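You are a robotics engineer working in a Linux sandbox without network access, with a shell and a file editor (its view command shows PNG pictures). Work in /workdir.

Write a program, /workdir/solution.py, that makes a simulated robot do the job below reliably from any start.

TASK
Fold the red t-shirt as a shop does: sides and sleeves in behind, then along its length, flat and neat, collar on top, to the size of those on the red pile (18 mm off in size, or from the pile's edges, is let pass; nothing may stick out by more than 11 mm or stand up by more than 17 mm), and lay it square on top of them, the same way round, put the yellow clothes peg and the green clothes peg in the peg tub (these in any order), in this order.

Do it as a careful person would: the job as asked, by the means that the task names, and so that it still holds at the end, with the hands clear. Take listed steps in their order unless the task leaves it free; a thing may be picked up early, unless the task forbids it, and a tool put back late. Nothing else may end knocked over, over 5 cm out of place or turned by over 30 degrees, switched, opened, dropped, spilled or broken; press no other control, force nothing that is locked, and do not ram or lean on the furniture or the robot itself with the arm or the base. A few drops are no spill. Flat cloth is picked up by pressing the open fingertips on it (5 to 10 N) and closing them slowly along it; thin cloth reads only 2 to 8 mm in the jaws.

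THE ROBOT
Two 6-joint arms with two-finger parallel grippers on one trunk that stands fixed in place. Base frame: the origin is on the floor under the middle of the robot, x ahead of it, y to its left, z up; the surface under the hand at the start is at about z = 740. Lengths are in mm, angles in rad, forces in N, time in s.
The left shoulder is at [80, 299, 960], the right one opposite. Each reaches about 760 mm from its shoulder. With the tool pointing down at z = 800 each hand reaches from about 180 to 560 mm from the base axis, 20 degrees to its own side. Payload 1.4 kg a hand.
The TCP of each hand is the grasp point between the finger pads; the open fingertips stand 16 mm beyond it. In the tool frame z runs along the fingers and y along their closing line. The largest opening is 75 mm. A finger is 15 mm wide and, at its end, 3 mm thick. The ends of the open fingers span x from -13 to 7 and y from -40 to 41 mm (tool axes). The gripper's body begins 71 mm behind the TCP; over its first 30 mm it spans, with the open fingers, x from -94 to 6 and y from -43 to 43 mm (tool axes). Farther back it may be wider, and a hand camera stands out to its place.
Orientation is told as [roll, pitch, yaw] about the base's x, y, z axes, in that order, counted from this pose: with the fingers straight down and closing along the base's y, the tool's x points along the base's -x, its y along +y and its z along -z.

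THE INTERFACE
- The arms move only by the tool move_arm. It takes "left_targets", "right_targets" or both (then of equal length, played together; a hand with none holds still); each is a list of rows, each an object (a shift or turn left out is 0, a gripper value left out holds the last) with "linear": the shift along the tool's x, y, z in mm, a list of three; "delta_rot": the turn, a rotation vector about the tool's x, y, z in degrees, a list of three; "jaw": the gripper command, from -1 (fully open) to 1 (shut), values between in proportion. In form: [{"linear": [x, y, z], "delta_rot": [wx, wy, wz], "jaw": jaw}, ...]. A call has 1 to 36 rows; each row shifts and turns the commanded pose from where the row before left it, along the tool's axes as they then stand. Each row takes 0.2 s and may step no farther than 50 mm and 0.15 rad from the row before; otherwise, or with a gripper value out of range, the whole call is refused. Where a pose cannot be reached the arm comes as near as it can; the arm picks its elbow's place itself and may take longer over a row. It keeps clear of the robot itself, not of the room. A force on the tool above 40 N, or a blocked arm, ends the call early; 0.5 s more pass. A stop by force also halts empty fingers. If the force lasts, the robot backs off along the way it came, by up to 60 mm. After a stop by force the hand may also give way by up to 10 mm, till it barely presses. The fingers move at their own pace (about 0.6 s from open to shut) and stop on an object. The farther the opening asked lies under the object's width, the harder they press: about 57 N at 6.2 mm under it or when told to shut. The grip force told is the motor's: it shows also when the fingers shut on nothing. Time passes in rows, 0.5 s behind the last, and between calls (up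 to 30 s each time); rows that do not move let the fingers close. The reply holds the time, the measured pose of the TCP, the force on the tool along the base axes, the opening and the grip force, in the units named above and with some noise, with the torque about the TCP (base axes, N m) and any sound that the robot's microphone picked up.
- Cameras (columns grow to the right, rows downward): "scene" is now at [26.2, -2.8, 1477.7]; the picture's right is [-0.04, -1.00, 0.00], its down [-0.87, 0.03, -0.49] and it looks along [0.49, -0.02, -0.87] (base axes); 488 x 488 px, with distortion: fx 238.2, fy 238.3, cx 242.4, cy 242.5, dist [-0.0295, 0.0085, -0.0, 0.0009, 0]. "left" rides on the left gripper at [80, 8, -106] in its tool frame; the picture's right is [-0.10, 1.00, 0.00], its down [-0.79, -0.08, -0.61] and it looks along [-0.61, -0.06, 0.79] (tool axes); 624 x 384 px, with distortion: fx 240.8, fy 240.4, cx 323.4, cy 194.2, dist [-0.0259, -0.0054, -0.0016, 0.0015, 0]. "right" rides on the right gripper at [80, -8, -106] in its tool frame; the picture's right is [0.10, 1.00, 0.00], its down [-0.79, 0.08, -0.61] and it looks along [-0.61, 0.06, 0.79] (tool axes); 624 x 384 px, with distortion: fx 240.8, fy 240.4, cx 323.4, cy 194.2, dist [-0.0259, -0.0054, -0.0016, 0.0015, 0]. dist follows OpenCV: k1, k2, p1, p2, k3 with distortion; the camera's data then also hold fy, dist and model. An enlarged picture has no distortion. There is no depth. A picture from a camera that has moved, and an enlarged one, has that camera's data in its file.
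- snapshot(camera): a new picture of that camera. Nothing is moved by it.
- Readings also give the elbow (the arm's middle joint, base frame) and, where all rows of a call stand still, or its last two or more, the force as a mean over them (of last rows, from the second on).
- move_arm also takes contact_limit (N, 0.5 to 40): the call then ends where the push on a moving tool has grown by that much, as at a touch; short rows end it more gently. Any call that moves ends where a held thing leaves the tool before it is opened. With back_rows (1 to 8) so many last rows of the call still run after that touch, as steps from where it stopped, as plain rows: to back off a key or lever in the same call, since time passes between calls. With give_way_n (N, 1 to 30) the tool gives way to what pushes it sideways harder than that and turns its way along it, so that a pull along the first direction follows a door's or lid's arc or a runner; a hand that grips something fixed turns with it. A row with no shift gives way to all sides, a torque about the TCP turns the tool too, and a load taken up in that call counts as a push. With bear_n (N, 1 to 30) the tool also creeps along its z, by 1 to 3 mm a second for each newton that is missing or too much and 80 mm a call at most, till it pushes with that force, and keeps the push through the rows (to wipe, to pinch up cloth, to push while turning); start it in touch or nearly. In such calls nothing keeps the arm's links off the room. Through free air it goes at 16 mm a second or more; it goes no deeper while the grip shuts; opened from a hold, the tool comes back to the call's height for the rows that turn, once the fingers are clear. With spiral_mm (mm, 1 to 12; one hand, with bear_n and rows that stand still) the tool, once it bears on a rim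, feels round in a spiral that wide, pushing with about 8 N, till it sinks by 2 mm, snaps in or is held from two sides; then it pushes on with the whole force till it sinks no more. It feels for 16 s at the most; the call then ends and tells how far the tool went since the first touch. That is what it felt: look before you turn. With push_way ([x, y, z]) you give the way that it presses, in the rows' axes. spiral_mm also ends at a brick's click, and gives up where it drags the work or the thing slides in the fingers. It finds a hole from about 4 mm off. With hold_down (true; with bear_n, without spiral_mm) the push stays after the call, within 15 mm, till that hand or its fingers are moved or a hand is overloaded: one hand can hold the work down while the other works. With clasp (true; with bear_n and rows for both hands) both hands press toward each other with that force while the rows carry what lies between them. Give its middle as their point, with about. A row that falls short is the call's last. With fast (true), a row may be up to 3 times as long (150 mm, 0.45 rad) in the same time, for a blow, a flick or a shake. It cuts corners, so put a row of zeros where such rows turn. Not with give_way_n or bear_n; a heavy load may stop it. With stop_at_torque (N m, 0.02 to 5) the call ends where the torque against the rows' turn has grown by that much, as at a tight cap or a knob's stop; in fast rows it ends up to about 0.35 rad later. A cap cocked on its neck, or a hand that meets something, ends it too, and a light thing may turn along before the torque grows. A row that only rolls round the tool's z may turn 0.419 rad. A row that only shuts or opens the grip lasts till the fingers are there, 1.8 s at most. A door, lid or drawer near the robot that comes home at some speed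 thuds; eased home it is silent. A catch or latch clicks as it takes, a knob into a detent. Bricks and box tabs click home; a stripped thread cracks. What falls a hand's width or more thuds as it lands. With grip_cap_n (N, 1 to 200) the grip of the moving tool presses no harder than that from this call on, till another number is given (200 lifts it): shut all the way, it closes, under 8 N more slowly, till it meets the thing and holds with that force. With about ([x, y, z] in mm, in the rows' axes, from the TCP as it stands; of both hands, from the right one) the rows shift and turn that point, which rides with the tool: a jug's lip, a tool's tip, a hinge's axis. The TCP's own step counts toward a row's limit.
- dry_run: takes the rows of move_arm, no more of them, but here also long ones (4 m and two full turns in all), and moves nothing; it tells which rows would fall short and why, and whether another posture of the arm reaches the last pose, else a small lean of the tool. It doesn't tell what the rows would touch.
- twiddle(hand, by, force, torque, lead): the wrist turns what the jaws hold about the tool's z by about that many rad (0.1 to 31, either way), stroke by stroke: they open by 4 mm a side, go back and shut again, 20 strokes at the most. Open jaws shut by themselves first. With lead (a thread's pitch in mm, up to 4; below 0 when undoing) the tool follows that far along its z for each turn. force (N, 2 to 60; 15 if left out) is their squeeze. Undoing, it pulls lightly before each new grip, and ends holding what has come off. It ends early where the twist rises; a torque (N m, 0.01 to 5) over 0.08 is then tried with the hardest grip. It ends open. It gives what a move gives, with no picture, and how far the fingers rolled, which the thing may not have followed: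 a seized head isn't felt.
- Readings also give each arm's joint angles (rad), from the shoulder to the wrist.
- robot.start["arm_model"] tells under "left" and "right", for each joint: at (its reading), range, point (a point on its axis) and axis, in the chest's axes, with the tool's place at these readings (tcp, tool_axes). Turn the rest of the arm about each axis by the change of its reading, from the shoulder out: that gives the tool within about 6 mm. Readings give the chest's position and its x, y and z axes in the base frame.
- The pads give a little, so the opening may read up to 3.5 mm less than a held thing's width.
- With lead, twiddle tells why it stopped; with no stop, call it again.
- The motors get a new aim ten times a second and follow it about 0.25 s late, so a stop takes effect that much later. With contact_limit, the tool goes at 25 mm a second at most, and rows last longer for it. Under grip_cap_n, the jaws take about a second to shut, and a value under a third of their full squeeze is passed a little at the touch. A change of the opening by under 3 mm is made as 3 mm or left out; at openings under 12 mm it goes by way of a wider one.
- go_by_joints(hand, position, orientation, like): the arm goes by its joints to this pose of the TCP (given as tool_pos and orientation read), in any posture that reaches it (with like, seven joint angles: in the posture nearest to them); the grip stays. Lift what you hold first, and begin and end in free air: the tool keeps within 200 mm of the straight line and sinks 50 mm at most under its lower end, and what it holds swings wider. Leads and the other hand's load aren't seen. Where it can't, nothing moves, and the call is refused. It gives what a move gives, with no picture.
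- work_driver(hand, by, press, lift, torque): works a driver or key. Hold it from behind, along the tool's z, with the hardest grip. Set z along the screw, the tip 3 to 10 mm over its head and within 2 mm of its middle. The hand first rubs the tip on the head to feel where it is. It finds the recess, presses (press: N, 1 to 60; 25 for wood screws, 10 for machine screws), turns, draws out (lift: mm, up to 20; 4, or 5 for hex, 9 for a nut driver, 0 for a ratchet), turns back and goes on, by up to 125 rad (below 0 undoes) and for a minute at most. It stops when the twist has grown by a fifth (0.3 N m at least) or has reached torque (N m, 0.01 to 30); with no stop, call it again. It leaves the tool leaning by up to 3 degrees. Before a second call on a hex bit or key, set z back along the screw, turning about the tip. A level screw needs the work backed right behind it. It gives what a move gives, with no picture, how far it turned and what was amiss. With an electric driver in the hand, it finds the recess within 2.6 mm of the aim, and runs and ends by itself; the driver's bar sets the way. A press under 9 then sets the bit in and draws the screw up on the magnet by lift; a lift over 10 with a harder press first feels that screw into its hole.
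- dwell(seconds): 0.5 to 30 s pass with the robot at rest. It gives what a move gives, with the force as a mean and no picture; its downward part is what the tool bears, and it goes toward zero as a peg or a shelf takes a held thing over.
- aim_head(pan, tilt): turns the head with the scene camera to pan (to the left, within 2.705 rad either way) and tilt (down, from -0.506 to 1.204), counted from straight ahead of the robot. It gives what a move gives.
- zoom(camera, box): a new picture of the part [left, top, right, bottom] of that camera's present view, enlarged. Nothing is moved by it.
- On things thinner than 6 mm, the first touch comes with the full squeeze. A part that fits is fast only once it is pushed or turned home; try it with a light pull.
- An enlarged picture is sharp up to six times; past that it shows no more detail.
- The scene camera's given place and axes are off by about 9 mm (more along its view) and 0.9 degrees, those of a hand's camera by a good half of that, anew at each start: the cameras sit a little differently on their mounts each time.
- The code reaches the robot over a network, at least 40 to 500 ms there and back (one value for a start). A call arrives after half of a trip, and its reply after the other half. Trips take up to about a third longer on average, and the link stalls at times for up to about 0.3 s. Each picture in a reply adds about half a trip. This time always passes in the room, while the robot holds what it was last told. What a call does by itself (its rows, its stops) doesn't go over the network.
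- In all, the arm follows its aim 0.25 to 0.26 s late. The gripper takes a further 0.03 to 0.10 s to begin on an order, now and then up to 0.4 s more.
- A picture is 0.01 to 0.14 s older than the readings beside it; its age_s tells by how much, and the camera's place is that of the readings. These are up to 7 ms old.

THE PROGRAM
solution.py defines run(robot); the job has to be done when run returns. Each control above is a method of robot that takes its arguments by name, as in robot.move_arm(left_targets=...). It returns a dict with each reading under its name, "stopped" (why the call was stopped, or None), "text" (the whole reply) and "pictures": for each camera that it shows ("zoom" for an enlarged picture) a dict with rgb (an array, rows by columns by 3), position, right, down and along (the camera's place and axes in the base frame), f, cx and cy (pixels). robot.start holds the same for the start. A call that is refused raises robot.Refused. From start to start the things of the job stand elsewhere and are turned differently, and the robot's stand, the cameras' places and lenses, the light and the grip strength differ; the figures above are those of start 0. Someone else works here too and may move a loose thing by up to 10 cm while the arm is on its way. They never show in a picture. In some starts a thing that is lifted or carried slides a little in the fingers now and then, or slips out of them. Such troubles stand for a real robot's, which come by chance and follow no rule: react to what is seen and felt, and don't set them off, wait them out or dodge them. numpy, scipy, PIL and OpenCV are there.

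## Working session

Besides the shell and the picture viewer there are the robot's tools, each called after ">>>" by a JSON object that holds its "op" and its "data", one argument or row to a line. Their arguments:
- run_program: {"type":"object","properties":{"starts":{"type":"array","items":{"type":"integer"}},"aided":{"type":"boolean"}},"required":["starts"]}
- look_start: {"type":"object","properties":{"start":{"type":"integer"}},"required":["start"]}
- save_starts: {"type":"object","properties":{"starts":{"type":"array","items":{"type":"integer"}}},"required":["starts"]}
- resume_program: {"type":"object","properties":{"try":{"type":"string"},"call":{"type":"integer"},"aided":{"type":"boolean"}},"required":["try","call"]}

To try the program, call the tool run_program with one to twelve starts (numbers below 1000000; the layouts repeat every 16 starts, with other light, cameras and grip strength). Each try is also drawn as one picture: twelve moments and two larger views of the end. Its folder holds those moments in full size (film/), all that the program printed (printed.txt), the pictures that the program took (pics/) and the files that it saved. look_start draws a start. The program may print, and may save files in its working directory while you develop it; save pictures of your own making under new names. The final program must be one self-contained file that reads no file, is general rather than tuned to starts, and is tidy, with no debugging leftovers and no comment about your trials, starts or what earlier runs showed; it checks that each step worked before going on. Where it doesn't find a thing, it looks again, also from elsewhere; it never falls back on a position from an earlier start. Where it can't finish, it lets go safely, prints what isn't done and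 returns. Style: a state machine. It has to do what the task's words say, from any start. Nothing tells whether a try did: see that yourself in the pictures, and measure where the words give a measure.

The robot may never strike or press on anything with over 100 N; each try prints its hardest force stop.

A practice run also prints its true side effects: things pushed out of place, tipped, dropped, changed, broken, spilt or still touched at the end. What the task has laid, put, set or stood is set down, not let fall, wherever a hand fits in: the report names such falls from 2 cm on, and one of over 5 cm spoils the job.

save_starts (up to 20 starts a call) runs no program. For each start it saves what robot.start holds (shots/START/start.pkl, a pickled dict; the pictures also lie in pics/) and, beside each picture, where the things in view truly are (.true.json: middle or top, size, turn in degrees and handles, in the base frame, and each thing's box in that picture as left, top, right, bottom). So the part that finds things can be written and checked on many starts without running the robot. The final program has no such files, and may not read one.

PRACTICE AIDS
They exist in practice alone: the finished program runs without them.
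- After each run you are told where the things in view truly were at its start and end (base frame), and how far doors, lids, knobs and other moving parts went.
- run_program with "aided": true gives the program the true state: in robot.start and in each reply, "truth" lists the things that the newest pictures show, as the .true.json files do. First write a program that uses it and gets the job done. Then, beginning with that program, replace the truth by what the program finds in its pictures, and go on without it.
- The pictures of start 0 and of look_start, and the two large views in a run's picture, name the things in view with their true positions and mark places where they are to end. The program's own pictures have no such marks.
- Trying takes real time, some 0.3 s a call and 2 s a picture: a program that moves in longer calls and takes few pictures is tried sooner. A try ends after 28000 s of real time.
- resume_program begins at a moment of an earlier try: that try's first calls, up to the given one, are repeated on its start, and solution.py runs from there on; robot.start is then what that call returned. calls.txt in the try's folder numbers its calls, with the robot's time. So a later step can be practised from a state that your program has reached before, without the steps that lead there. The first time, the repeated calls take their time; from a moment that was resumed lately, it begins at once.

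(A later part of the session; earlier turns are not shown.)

View /tmp/a.png

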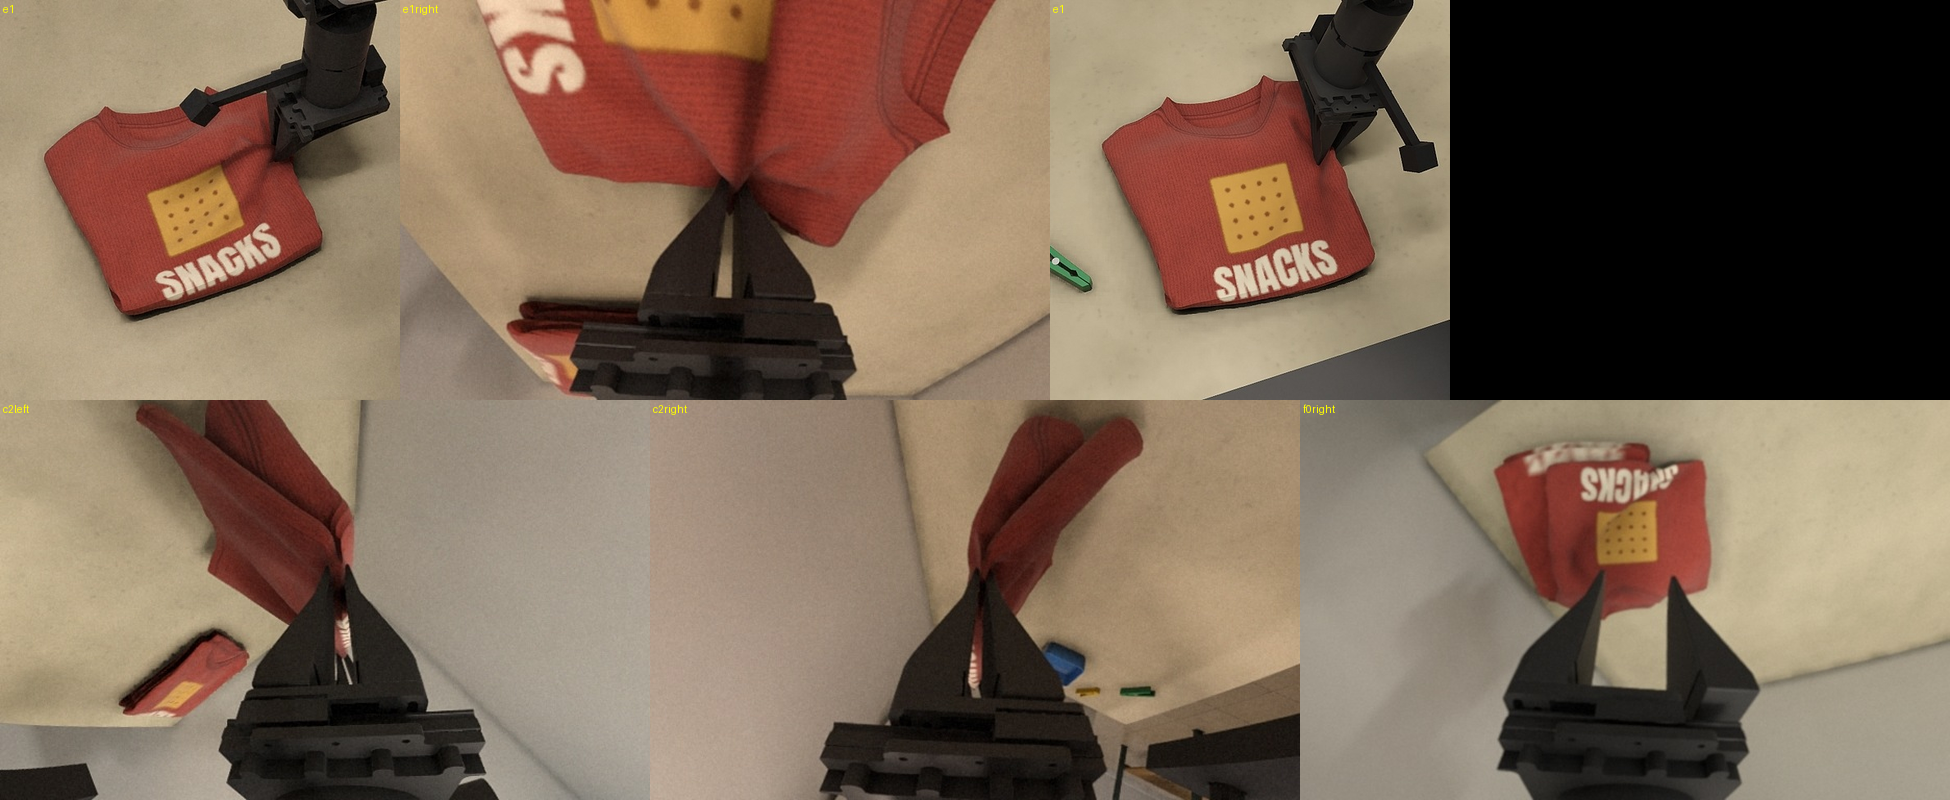

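```bash
cd /workdir && ls dev && cat dev/p1_core.py
```

```text
cal.py
cal2.pkl
cal2.py
cal3.py
cal4.py
clear.py
clear2.py
devlog.py
e1.py
e10.py
e11.py
e12.py
e2.py
e3.py
e4.py
e5.py
e6.py
e7.py
e8.py
e9.py
fake.py
kin.py
layouts.py
lib0.py
lib1.py
mont.py
p1_core.py
p2_cloth.py
rect.py
t_cal.py
t_fake.py
t_ik.py
t_probe.py
t_reach.py
t_sh.py
tmpl.py
tops.py
"""Folds the red t-shirt, lays it on the pile, then puts the two clothes pegs in the tub."""
from itertools import islice, product

import cv2
import numpy as np
from scipy.optimize import least_squares
from scipy.spatial import cKDTree
from scipy.spatial.transform import Rotation

# Lengths are in mm, angles in rad, forces in N.
TABLE = 740.0
CLOTH = TABLE + 2.5
SIDES = ("left", "right")
UP = np.array([0.0, 0.0, 1.0])


class Trouble(Exception):
    """A step did not work."""


class Barred(Trouble):
    """A move was not begun, since an arm could not have made it."""


# ---------------------------------------------------------------- geometry

def unit(v):
    v = np.asarray(v, float)
    return v / np.linalg.norm(v)


def heading(angle):
    return np.array([np.cos(angle), np.sin(angle)])


def bearing(v):
    return float(np.arctan2(v[1], v[0]))


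def wrap(angle):
    return (angle + np.pi) % (2 * np.pi) - np.pi


def at(xy, z):
    return np.array([xy[0], xy[1], z], float)


def skew(a):
    return np.array([[0, -a[2], a[1]], [a[2], 0, -a[0]], [-a[1], a[0], 0]], float)


def turn(vector):
    return cv2.Rodrigues(np.asarray(vector, float))[0]


def turn_vector(matrix):
    return Rotation.from_matrix(matrix).as_rotvec()


def dot(a, b):
    return (a * b).sum(axis=-1)


def cross(a, b):
    return a[..., [1, 2, 0]] * b[..., [2, 0, 1]] - a[..., [2, 0, 1]] * b[..., [1, 2, 0]]


def attitude(yaw, pitch=0.0, lean=0.0):
    """Tool axes: the hand camera faces `yaw`; the fingers are tipped that way by `pitch`, and to its left by `lean`."""
    return turn([0, 0, yaw]) @ turn([lean, 0, 0]) @ turn([0, -pitch, 0]) @ np.diag([-1.0, 1.0, -1.0])


def blend(a, b, t):
    """The pose at fraction t of the way from pose a to pose b."""
    return a[0] + t * (b[0] - a[0]), a[1] @ turn(t * turn_vector(a[1].T @ b[1]))


def stride(a, b):
    return np.linalg.norm(b[0] - a[0]), np.linalg.norm(turn_vector(a[1].T @ b[1]))


class Frame:
    """A place and a direction on the table; u runs along the direction and v to its left."""

    def __init__(self, origin, angle):
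        self.origin, self.angle = np.array(origin[:2], float), float(angle)
        self.axes = np.array([heading(angle), heading(angle + np.pi / 2)])

    def world(self, uv):
        return np.asarray(uv, float) @ self.axes + self.origin

    def local(self, xy):
        return (np.asarray(xy, float)[..., :2] - self.origin) @ self.axes.T


# ---------------------------------------------------------------- arms

JOINTS = [0, 1, 3, 4, 5, 6]
FRICTION = np.radians([0.4, 0.3, 0.92, 0.95, 0.78, 0.74])
SHOULDER_FRICTION = np.radians([0, 0.12, 0, 0, 0, 0])
STIFFNESS = np.array([80.0, 80.0, 80.0, 10.0, 10.0, 10.0])
FLEX = np.array([0.06, 0.15, 0.55])
TIP = np.array([0.0, 0.0, 16.0])
OPEN = 75.0
PLATE = np.array([169.0, 841.0])
HAND_PARTS = np.array([[80, 0, -106, 23], [6, 62, -75, 8], [6, -62, -75, 8], [-94, 62, -75, 8], [-94, -62, -75, 8]])
HAND_BULK = np.array([[-44, 0, -150, 43], [-44, 0, -120, 24], [0, 0, -110, 14], [40, 0, -108, 14], [80, 0, -106, 16],
                      [-16, 0, -45, 15], [-5, 0, 0, 15]] + [[x, y, -85, 15] for x in (-75, -44, -13) for y in (-42, 0, 42)])
SHOULDER_OUT, UPPER_ARM, FOREARM, FOREARM_BENT, WRIST, HAND, HAND_BENT = 20.0, 264.0, 252.3, 0.2404, 74.0, 182.4, 44.0


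class Arm:
    """One arm: its joints as read and as commanded, and how its true pose differs from the readings."""

    def __init__(self, side, start):
        model = start["arm_model"][side]
        chest = np.array(start["chest position"])
        self.side = side
        self.zero = np.array(model["at"])[JOINTS]
        self.points = np.array(model["point"])[JOINTS] + chest
        self.axes = np.array([unit(model["axis"][j]) for j in JOINTS])
        self.skews = [(skew(a), skew(a) @ skew(a)) for a in self.axes]
        self.limits = np.array(model["range"])[JOINTS] + [0.07, -0.07]
        self.limits[2, 0] = FOREARM_BENT + 0.3
        self.tcp = np.array(model["tcp"]) + chest
        self.tool = Rotation.from_matrix(np.array(model["tool_axes"]).T).as_matrix()
        self.base = self.points[0, :2]
        self.offset, self.flex = np.zeros(6), FLEX.copy()
        picture = start["pictures"][side]
        self.eye = self.tool.T @ (picture["position"] - self.tcp)
        self.eye_axes = self.tool.T @ camera_axes(picture)
        self.read(start)
        self.rest()

    def read(self, reply):
        self.joints = np.array(reply[self.side + "_joint angles"])[JOINTS]
        self.width = reply[self.side + "_width"]
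        self.force = np.array(reply[self.side + "_wrist_force"])

    def rest(self):
        """Takes the arm's present readings for what it was last told."""
        self.aim, self.command = self.joints, self.chain(self.joints)[:2]

    def chain(self, q):
        """TCP, tool axes, joint points and joint axes of the rigid arm."""
        spin, shift = np.eye(3), np.zeros(3)
        points, axes = np.empty((6, 3)), np.empty((6, 3))
        for j, angle in enumerate(q - self.zero):
            points[j], axes[j] = spin @ self.points[j] + shift, spin @ self.axes[j]
            spin = spin @ (np.eye(3) + np.sin(angle) * self.skews[j][0] + (1 - np.cos(angle)) * self.skews[j][1])
            shift = points[j] - spin @ self.points[j]
        return spin @ self.tcp + shift, spin @ self.tool, points, axes

    def unchain(self, point, tools):
        """Elbow-up joint angles of the rigid arm that put the fingertips at a point, for each of some attitudes."""
        x, z, sign = tools[..., 0], tools[..., 2], self.axes[0, 2]
        wrist = point - HAND_BENT * x - HAND * z - at(self.base, self.points[1, 2])
        facing = np.arctan2(wrist[:, 1], wrist[:, 0])
        out = np.c_[np.cos(facing), np.sin(facing), np.zeros(len(x))]
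        tilt = np.arctan2(dot(z, out), -z[:, 2])
        level = -np.cos(tilt)[:, None] * out - np.sin(tilt)[:, None] * UP
        far, high = dot(wrist, out) - SHOULDER_OUT - WRIST * np.sin(tilt), wrist[:, 2] + WRIST * np.cos(tilt)
        elbow = np.arccos(np.clip((far ** 2 + high ** 2 - UPPER_ARM ** 2 - FOREARM ** 2)
                                  / (2 * UPPER_ARM * FOREARM), -1, 1))
        shoulder = np.arctan2(far, high) - np.arctan2(FOREARM * np.sin(elbow), UPPER_ARM + FOREARM * np.cos(elbow))
        return np.c_[sign * facing, shoulder, elbow + FOREARM_BENT, np.pi - tilt - shoulder - elbow - FOREARM_BENT,
                     np.pi / 2 - sign * np.arcsin(dot(z, cross(UP, out))),
                     sign * np.arctan2(dot(x, cross(z, level)), dot(x, level))]

    def weight(self, q):
        """Torque of the arm's own weight about the shoulder, elbow and wrist, in N m."""
        tcp, tool, points, axes = self.chain(q)
        centres = np.array([(points[1] + points[2]) / 2, (points[2] + points[3]) / 2, points[3], points[4],
                            tcp + tool @ [-35, 0, -100]])
        masses = np.array([1.2, 1.0, 0.45, 0.4, 0.8]) * 9.81e-3
        return np.array([masses[j - 1:] @ cross(centres[j - 1:] - points[j], -UP) @ axes[j] for j in (1, 2, 3)])

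    def bend(self, q):
        """True joint angles less the read ones."""
        return self.offset + np.radians(np.r_[0, self.flex * self.weight(q), 0, 0])

    def friction(self, q):
        """How far a turning joint trails its command."""
        return FRICTION + SHOULDER_FRICTION * abs(self.weight(q)[0])

    def give(self, q, force):
        """How far the soft joints must be commanded beyond q for the fingertips to press with a force."""
        tcp, tool, points, axes = self.chain(q)
        return cross(axes, tcp + tool @ TIP - points) @ force / 1000 / STIFFNESS

    def clears_plate(self, q):
        """Whether the hand's camera and body, commanded to q, stay off the robot's base plate."""
        tcp, tool = self.chain(q)[:2]
        gaps = (tcp + HAND_PARTS[:, :3] @ tool.T)[:, [0, 2]] - PLATE
        return bool((gaps.max(axis=1) > HAND_PARTS[:, 3]).all())

    def bulk(self, q):
        """Balls (centre and radius) that fill the arm and its hand."""
        tcp, tool, points, _ = self.chain(q)
        links = np.vstack([np.linspace(points[j], points[j + 1], count) for j, count in ((1, 9), (2, 9), (3, 3))])
        return np.vstack([np.c_[links, np.full(len(links), 46)], np.c_[tcp + HAND_BULK[:, :3] @ tool.T, HAND_BULK[:, 3]]])

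    def pose(self, q=None):
        """True pose of the point between the fingertips, at the present joint readings unless others are given."""
        q = self.joints if q is None else q
        tcp, tool = self.chain(q + self.bend(q))[:2]
        return tcp + tool @ TIP, tool

    def goal(self):
        return self.pose(self.aim)

    def outward(self, point):
        return bearing(point[:2] - self.base)

    def solve(self, pose, yield_by=0.0):
        """Joint readings that bring the fingertips to a pose, or None.

        The hand tips outward or inward as far as reaching the point needs, by yield_by at most.
        """
        point, tool = pose
        axis = at(heading(self.outward(point) - np.pi / 2), 0)
        tips = np.outer(np.arange(0, yield_by + 0.01, 0.015), [1, -1]).ravel()[1:]
        angles = self.unchain(point, Rotation.from_rotvec(tips[:, None] * axis).as_matrix() @ tool)
        chosen = angles[0]
        for _ in range(2):
            readings = angles - self.bend(chosen)
            good = ((readings > self.limits[:, 0]) & (readings < self.limits[:, 1])).all(axis=1)
            good &= angles[:, 2] > self.limits[2, 0]
            if not good.any():
                return None
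            chosen = readings[np.argmax(good)]
        return chosen

    def reach(self, pose, yield_by=0.0):
        q = self.solve(pose, yield_by)
        if q is None:
            raise Barred(f"the {self.side} hand cannot reach {np.round(pose[0])}")
        return q


def clearance(balls, others):
    return float((np.linalg.norm(balls[:, None, :3] - others[:, :3], axis=2) - balls[:, 3:] - others[:, 3]).min())


class Body:
    """Moves the arms along true poses, making up for the joints' friction."""

    def __init__(self, robot):
        self.robot = robot
        self.arms = {side: Arm(side, robot.start) for side in SIDES}

    def take(self, reply):
        for arm in self.arms.values():
            arm.read(reply)
        return reply

    def wait(self, seconds):
        return self.take(self.robot.dwell(seconds=seconds))

    def allows(self, goals):
        """Whether the hands can be at poses together without meeting each other or the robot."""
        targets = {}
        for side, goal in goals.items():
            arm = self.arms[side]
            q = arm.solve(goal)
            if q is None:
                return False
            targets[side + "_targets"] = [step_row(arm.command, arm.chain(q)[:2])]
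        return "fall short" not in self.robot.dry_run(**targets)["text"]

    def send(self, tracks, widths=None, **options):
        """Commands joint tracks of equal length as rows, with an opening for each row if given."""
        poses = {s: [self.arms[s].command] + [self.arms[s].chain(q)[:2] for q in tracks[s]] for s in tracks}
        rows, reached = {s: [] for s in tracks}, {s: [] for s in tracks}
        for i in range(len(next(iter(tracks.values())))):
            strides = [stride(poses[s][i], poses[s][i + 1]) for s in tracks]
            parts = int(max(max(length / 49, angle / 0.147) for length, angle in strides)) + 1
            for s in tracks:
                before = poses[s][i]
                for k in range(1, parts + 1):
                    after = blend(poses[s][i], poses[s][i + 1], k / parts)
                    row = step_row(before, after)
                    if widths and s in widths:
                        row["jaw"] = jaw(widths[s][i])
                    rows[s].append(row)
                    reached[s].append(after)
                    before = after
        total = len(next(iter(rows.values())))
        for first in range(0, total, 36):
            targets = {s + "_targets": rows[s][first:first + 36] for s in tracks}
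            verdict = self.robot.dry_run(**targets)["text"]
            if "fall short" in verdict:
                if not first:
                    raise Barred(verdict)
                for s in tracks:
                    self.arms[s].aim = self.arms[s].joints
                raise Trouble(verdict)
            reply = self.take(self.robot.move_arm(**targets, **options))
            for s in tracks:
                self.arms[s].command = reached[s][min(first + 36, total) - 1]
            if reply["stopped"] or "out of reach" in reply["text"]:
                for s in tracks:
                    self.arms[s].rest()
                raise Trouble(reply["stopped"] or "a hand could not go all the way")
        return reply

    def run(self, tracks, widths=None, settle=True, **options):
        """Runs joint tracks, each joint commanded ahead by its friction for as long as it turns."""
        commands = {}
        for side, track in tracks.items():
            arm = self.arms[side]
            steps = np.diff([arm.joints] + list(track), axis=0)
            commands[side] = [q + arm.friction(q) * np.clip(step / 0.003, -1, 1) for q, step in zip(track, steps)]
            commands[side] += [commands[side][-1], track[-1]] if settle else [track[-1]]
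        reply = self.send(commands, {s: list(w) + [w[-1]] * 2 for s, w in (widths or {}).items()}, **options)
        for side, track in tracks.items():
            self.arms[side].aim = track[-1]
        return reply

    def follow(self, paths, widths=None, yield_by=1.8, **options):
        """Takes the fingertips through poses, one a row. Where a pose is out of reach, the attitude gives."""
        tracks = {s: [self.arms[s].reach(pose, yield_by) for pose in paths[s]] for s in paths}
        return self.run(tracks, widths, **options)

    def glide(self, goals, step=25.0, widths=None, **options):
        """Straight lines to poses."""
        starts = {side: self.arms[side].goal() for side in goals}
        strides = [stride(starts[side], goals[side]) for side in goals]
        count = int(max(max(length / step, angle / 0.09) for length, angle in strides)) + 1
        paths = {s: [blend(starts[s], goals[s], (i + 1) / count) for i in range(count)] for s in goals}
        return self.follow(paths, {s: [w] * count for s, w in (widths or {}).items()}, **options)

    def travel(self, goals, widths=None, **options):
        """Goes through free air by the joints, arching where the hand would dip on the way."""
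        ends, count = {}, 1
        for side, goal in goals.items():
            arm = self.arms[side]
            ends[side] = arm.reach(goal, 1.0)
< truncated lines 378-446 >
...map(self.rgb, pixels[..., 0], pixels[..., 1], cv2.INTER_LINEAR)


def channels(rgb, blur=0.7):
    return cv2.split(cv2.GaussianBlur(rgb.astype(np.float32), (0, 0), blur))


def is_red(rgb):
    r, g, b = channels(rgb)
    return (g < 0.62 * r) & (b < 0.62 * r) & (b > 0.45 * g) & (r > 45)


def red_edges(rgb):
    """Pixels, to a fraction, where red meets something lighter."""
    r, g, _ = channels(rgb)
    level = g - 0.65 * r
    dark = cv2.dilate((r < 70).astype(np.uint8), np.ones((3, 3))) > 0
    found = []
    for down, right in ((1, 0), (0, 1)):
        a, b = level[:level.shape[0] - down, :level.shape[1] - right], level[down:, right:]
        rows, cols = np.nonzero((a * b < 0) & (np.abs(a - b) > 5) & ~dark[:a.shape[0], :a.shape[1]])
        t = a[rows, cols] / (a[rows, cols] - b[rows, cols])
        found.append(np.c_[cols + t * right, rows + t * down])
    return np.vstack(found)


# ---------------------------------------------------------------- the shirt's pattern and calibration on it

# u runs from the hem to the collar, v from the middle to one side.
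HALF_SHIRT = np.array([[0, 182], [295, 182], [281, 220], [379, 281], [388, 274.5], [429, 206], [457, 152],
                       [487, 73], [499, 57], [488, 35]], float)
SHIRT = np.vstack([HALF_SHIRT, [[483.5, 0]], HALF_SHIRT[::-1] * [1, -1]])
PRINT = np.array([[291, -42.5], [291, 42.5], [377, 42.5], [377, -42.5]])
FINGER_ENDS = np.array([[3.2, -38.6, 16.0], [3.2, 38.6, 16.0]])


class Outline:
    """Closed lines on the table, as close points with their normals."""

    def __init__(self, polygons, keep=None):
        points, normals = [], []
        for polygon in polygons:
            for a, b in zip(polygon, np.roll(polygon, -1, axis=0)):
                count = int(np.linalg.norm(b - a) / 1.5) + 1
                points.append(a + (b - a) * (np.arange(count)[:, None] + 0.5) / count)
                normals.append(np.tile(unit(b - a)[::-1] * [1, -1], (count, 1)))
        self.points, self.normals = np.vstack(points), np.vstack(normals)
        if keep:
            kept = keep(*self.points.T)
            self.points, self.normals = self.points[kept], self.normals[kept]
        self.tree = cKDTree(self.points)


def register(view, outline, pivot, spread, scales, start=None):
    """The shift and the turn about a pivot that make a camera see the cloth's edges on an outline.

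    Returns them (mm, degrees), the number of edge pixels that fit, and the information matrix.
    """
    pixels = red_edges(view.rgb)
    x = np.zeros(6) if start is None else np.array(start, float)
    if len(pixels) < 30:
        return x, 0, np.zeros((6, 6))
    sights = view.sights(pixels) @ view.axes.T
    prior = np.diag(np.repeat(spread, 3) ** -2.0)
    for scale in scales:
        spin = turn(np.radians(x[3:]))
        place, rays = pivot + spin @ (view.place - pivot) + x[:3], sights @ spin.T
        rays = rays[rays[:, 2] < -0.15]
        spots = place + rays * ((CLOTH - place[2]) / rays[:, 2])[:, None]
        gap, nearest = outline.tree.query(spots[:, :2])
        normals = outline.normals[nearest]
        planes = np.c_[normals, -(normals * rays[:, :2]).sum(axis=1) / rays[:, 2]]
        per_mm = view.focus[0] * rays[:, 2] / (CLOTH - place[2]) / np.linalg.norm(planes, axis=1)
        errors = ((spots[:, :2] - outline.points[nearest]) * normals).sum(axis=1) * per_mm
        slopes = np.c_[planes, np.radians(cross(spots - pivot - x[:3], planes))] * per_mm[:, None]
        weights = (gap * per_mm < 5 * scale) / (scale ** 2 + errors ** 2) / 12
        information = (slopes.T * weights) @ slopes
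        x = x - np.linalg.solve(information + prior, (slopes.T * weights) @ errors + prior @ x)
    return x, int((gap * per_mm < 1.5).sum()), information


COARSE = [25, 20, 16, 12, 10, 8, 6, 5, 4, 3, 2, 2, 1.5, 1, 1, 0.8, 0.8]


def finger_pixels(pictures, expected):
    """Where the two open fingertips show in a hand camera: the tops of what stays dark in all its pictures."""
    light = np.percentile([p["rgb"].max(axis=2) for p in pictures], 75, axis=0).astype(np.float32)
    found = []
    for u, v in np.round(expected).astype(int):
        patch = cv2.resize(light[v - 30:v + 45, u - 30:u + 30], None, fx=4, fy=4, interpolation=cv2.INTER_LINEAR)
        dark = patch < (np.percentile(patch, 4) + np.median(patch[:60])) / 2
        count, labels, stats, _ = cv2.connectedComponentsWithStats(dark.astype(np.uint8))
        if count < 2:
            return expected
        rows, cols = np.nonzero(labels == 1 + np.argmax(stats[1:, cv2.CC_STAT_AREA]))
        top = rows < rows.min() + 8
        found.append([u - 30 + (cols[top].mean() - 1.5) / 4, v - 30 + (rows.min() - 2) / 4])
    return np.array(found)


class Eyes:
    """The cameras, and the calibration that puts them and the two arms in one frame."""

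    def __init__(self, body):
        self.body, self.robot = body, body.robot
        self.shift, self.spin = np.zeros(3), np.eye(3)
        self.whole = None

    def scene_view(self, picture):
        axes = camera_axes(picture)
        return View(picture, picture["position"] + axes @ self.shift, axes @ self.spin)

    def aim(self, pan, tilt):
        self.body.take(self.robot.aim_head(pan=pan, tilt=tilt))
        return self.scene()

    def scene(self):
        self.whole = self.scene_view(self.robot.snapshot(camera="scene")["pictures"]["scene"])
        return self.whole

    def close_up(self, points, margin=30.0):
        """An enlarged scene picture of the part of the table that holds some points."""
        corners = [at(p + np.array(d) * margin, z) for p in np.asarray(points, float)[:, :2]
                   for d in ((1, 1), (1, -1), (-1, 1), (-1, -1)) for z in (TABLE, TABLE + 50)]
        pixels = self.whole.project(corners)
        size = np.array(self.whole.rgb.shape[1::-1]) - 1
        half = min(max(np.ptp(pixels, axis=0).max() / 2, 42), size.min() / 2)
        middle = np.clip((pixels.min(axis=0) + pixels.max(axis=0)) / 2, half, size - half)
        box = [int(v) for v in np.r_[middle - half, middle + half]]
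        return self.scene_view(self.robot.zoom(camera="scene", box=box)["pictures"]["zoom"])

    def hand_picture(self, side):
        return self.robot.snapshot(camera=side)["pictures"][side]

    def hand_view(self, side, picture=None, joints=None):
        arm = self.body.arms[side]
        tip, tool = arm.pose(joints)
        picture = self.hand_picture(side) if picture is None else picture
        return View(picture, tip + tool @ (arm.eye - TIP), tool @ arm.eye_axes)

    def fit_scene(self, view, shirt):
        """Corrects the scene camera so that it sees the flat shirt at a given place."""
        outline = Outline([shirt.world(SHIRT), shirt.world(PRINT)])
        x, fitting, _ = register(view, outline, view.place, (10.0, 1.0), COARSE)
        given = view.axes @ self.spin.T
        self.shift = self.shift + given.T @ x[:3]
        view.place, view.axes = view.place + x[:3], turn(np.radians(x[3:])) @ view.axes
        self.spin = given.T @ view.axes
        return fitting

    def fit_mount(self, side, pictures):
        """Places a hand camera by where it sees its own open fingertips."""
        arm = self.body.arms[side]
        view = View(pictures[0], arm.eye, arm.eye_axes)
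        rays = view.sights(finger_pixels(pictures, view.project(FINGER_ENDS))) @ arm.eye_axes.T
        depths = np.linalg.lstsq(np.c_[-rays[0], rays[1]], FINGER_ENDS[1] - FINGER_ENDS[0], rcond=None)[0]
        eye = FINGER_ENDS.mean(axis=0) - (rays * depths[:, None]).mean(axis=0)
        if np.linalg.norm(eye - arm.eye) < 32:
            arm.eye = eye

    def fit_arms(self, shots, shirt):
        """Fits the joints' errors and the shirt's place to hand pictures of the flat shirt.

        shots holds (side, joint readings, picture). Returns the shirt's place and each picture's misfit in mm.
        """
        arms, seen = self.body.arms, shirt
        mounts = {side: (arm.eye.copy(), arm.eye_axes.copy()) for side, arm in arms.items()}
        spread = np.r_[[1.0, 1.5, 1.5, 2.5, 2.5, 2.5], [0.06, 0.2, 0.5], [0.6] * 3]
        spread = np.r_[spread, spread, 15.0, 15.0, 1.0]
        x, scatter = np.zeros(27), np.diag([1.8] * 3 + [0.3] * 3) ** 2
        for wide in (True, False, False):
            outline, equations = Outline([shirt.world(SHIRT), shirt.world(PRINT)]), []
            for side, joints, picture in shots:
                arm, view = arms[side], self.hand_view(side, picture, joints)
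                tip, tool = arm.pose(joints)
                starts = [np.zeros(6)] + ([np.r_[0, 0, 0, 4 * d] for d in np.vstack([np.eye(3), -np.eye(3)])] * wide)
                fits = [register(view, outline, tip, (15.0, 4.0), COARSE[0 if wide else 4:], s) for s in starts]
                change, fitting, information = max(fits, key=lambda fit: fit[1])
                _, _, points, axes = arm.chain(joints + arm.bend(joints))
                by_joint = np.c_[np.radians(cross(axes, tip - points)), axes].T
                slopes, first = np.zeros((6, 27)), 12 * SIDES.index(side)
                slopes[:, first:first + 12] = np.c_[by_joint, by_joint[:, 1:4] * arm.weight(joints),
                                                    np.vstack([np.zeros((3, 3)), tool])]
                slopes[:2, 24:26] = -np.eye(2)
                slopes[:, 26] = -np.r_[np.radians(cross(UP, tip - at(shirt.origin, 0))), UP]
                noise = np.linalg.inv(information + 1e-4 * np.eye(6)) + scatter * (1 if fitting > 150 else 100)
                equations.append((np.linalg.inv(np.linalg.cholesky(noise)), slopes, change + slopes @ x))
            trust = np.ones(len(equations))
            for _ in range(8):
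                rows = np.vstack([t * w @ s for t, (w, s, _) in zip(trust, equations)] + [np.diag(1 / spread)])
                sides = np.concatenate([t * w @ c for t, (w, _, c) in zip(trust, equations)] + [np.zeros(27)])
                x = np.linalg.lstsq(rows, sides, rcond=None)[0]
                trust = np.array([(1 + np.sum((w @ (s @ x - c)) ** 2) / 12) ** -0.5 for w, s, c in equations])
            for side, values in zip(SIDES, x[:24].reshape(2, 12)):
                arm, spin = arms[side], turn(np.radians(values[9:]))
                arm.offset, arm.flex = np.radians(values[:6]), FLEX + values[6:9]
                arm.eye, arm.eye_axes = TIP + spin @ (mounts[side][0] - TIP), spin @ mounts[side][1]
            shirt = Frame(seen.origin + x[24:26], seen.angle + np.radians(x[26]))
        return shirt, np.array([np.linalg.norm((s @ x - c)[:3]) for _, s, c in equations])


def survey_poses(arm, shirt, corner, far_corner, count):
    """Varied poses over a part of the table from which the hand's camera sees much of the shirt's outline."""
    chance = np.random.default_rng(7)
    marks = Outline([shirt.world(SHIRT), shirt.world(PRINT)]).points[::12]
    marks = np.c_[marks, np.full(len(marks), CLOTH)]
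    poses = []
    for k in range(count):
        share = np.array([k * 0.618 % 1, (k + 0.5) / count])
        point = at(corner + share * np.subtract(far_corner, corner), TABLE + (280 if k % 4 == 2 else 100))
        options = []
        for _ in range(6):
            yaw = arm.outward(point) + chance.uniform(-1.3, 1.3)
            q = arm.solve((point, attitude(yaw, *chance.uniform(-0.2, 0.2, 2))), 0.75)
            if q is not None:
                tool = arm.pose(q)[1]
                local = (marks - point - tool @ (arm.eye - TIP)) @ tool @ arm.eye_axes
                flat = local[:, :2] / np.maximum(local[:, 2:], 1)
                seen = flat[(np.abs(flat[:, 0]) < 1.2) & (flat[:, 1] > -0.72) & (flat[:, 1] < -0.05)]
                if len(seen) > 8:
                    options.append((np.linalg.det(np.cov(seen.T)) * len(seen), (point, tool)))
        if options:
            poses.append(max(options, key=lambda option: option[0])[1])
    return sorted(poses, key=lambda pose: bearing(-pose[1][:2, 0]))


def fit_pattern(view, outline, guess, reach=80, turns=0.6):
    """The frame, near a guess, in which the cloth's edges lie on a part of its outline; and the share of that seen."""
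    cell, centre = 3.0, outline.points.mean(axis=0)
    half = int(np.linalg.norm(outline.points - centre, axis=1).max() / cell) + 6
    span = np.arange(-half - int(reach / cell), half + int(reach / cell) + 1) * cell
    plan = view.plan(Frame(guess.world(centre), 0), span, span, CLOTH)
    red = is_red(plan)
    signs = (red * 1.0 - (~red & (plan[..., 0] > 90))).astype(np.float32)
    best = (-np.inf, guess)
    for angle in guess.angle + np.arange(-turns, turns + 0.01, 0.04):
        weights = np.zeros((2 * half + 1,) * 2, np.float32)
        for gap in (-12, -8, -4, 4, 8, 12):
            cells = np.round(Frame((0, 0), angle).world(outline.points - centre + gap * outline.normals) / cell)
            weights[tuple(cells.astype(int).T + half)] = np.sign(gap)
        _, score, _, (col, row) = cv2.minMaxLoc(cv2.matchTemplate(signs, weights, cv2.TM_CCORR))
        middle = guess.world(centre) + span[[row + half, col + half]]
        best = max(best, (score / np.abs(weights).sum(), Frame(middle - Frame((0, 0), angle).world(centre), angle)),
                   key=lambda fit: fit[0])
    frame, edges = best[1], view.onto(red_edges(view.rgb), CLOTH)
    if len(edges) < 30:
        return frame, 0.0
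    tree, marks, normals = cKDTree(edges), outline.points[::3], outline.normals[::3]
    for scale in (4, 3, 3, 2, 2, 2):
        gap, nearest = tree.query(frame.world(marks))
        errors = dot(frame.local(edges[nearest]) - marks, normals)
        slopes = np.c_[normals, marks[:, 0] * normals[:, 1] - marks[:, 1] * normals[:, 0]]
        weighted = slopes.T / ((1.5 * scale) ** 2 + gap ** 2) * (gap < 5 * scale)
        change = np.linalg.solve(weighted @ slopes + 1e-6 * np.eye(3), weighted @ errors)
        frame = Frame(frame.world(change[:2]), frame.angle + change[2])
    return frame, float(np.mean(gap < 5))


def find_flat_shirt(view):
    """The place of the spread shirt (origin in the middle of the hem, u toward the collar), or None."""
    cell, reach = 6.0, 60
    xs, ys = np.arange(-100, 1100, cell), np.arange(-1000, 700, cell)
    red = is_red(view.plan(Frame((0, 0), 0), xs, ys, CLOTH)).astype(np.float32)
    best = (0.0, None)
    for angle in np.radians(np.arange(-180, 180, 4)):
        shape = np.zeros((2 * reach + 1,) * 2, np.float32)
        corners = Frame((0, 0), angle).world(SHIRT - [250, 0]) / cell + reach
        cv2.fillPoly(shape, [np.round(corners[:, ::-1]).astype(np.int32)], 1.0)
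        weights = 1.5 * shape - 0.5 * cv2.dilate(shape, np.ones((9, 9)))
        _, score, _, (col, row) = cv2.minMaxLoc(cv2.matchTemplate(red, weights, cv2.TM_CCORR))
        middle = np.array([xs[row + reach], ys[col + reach]])
        best = max(best, (score / shape.sum(), Frame(middle - 250 * heading(angle), angle)), key=lambda b: b[0])
    return best[1] if best[0] > 0.7 else None
```

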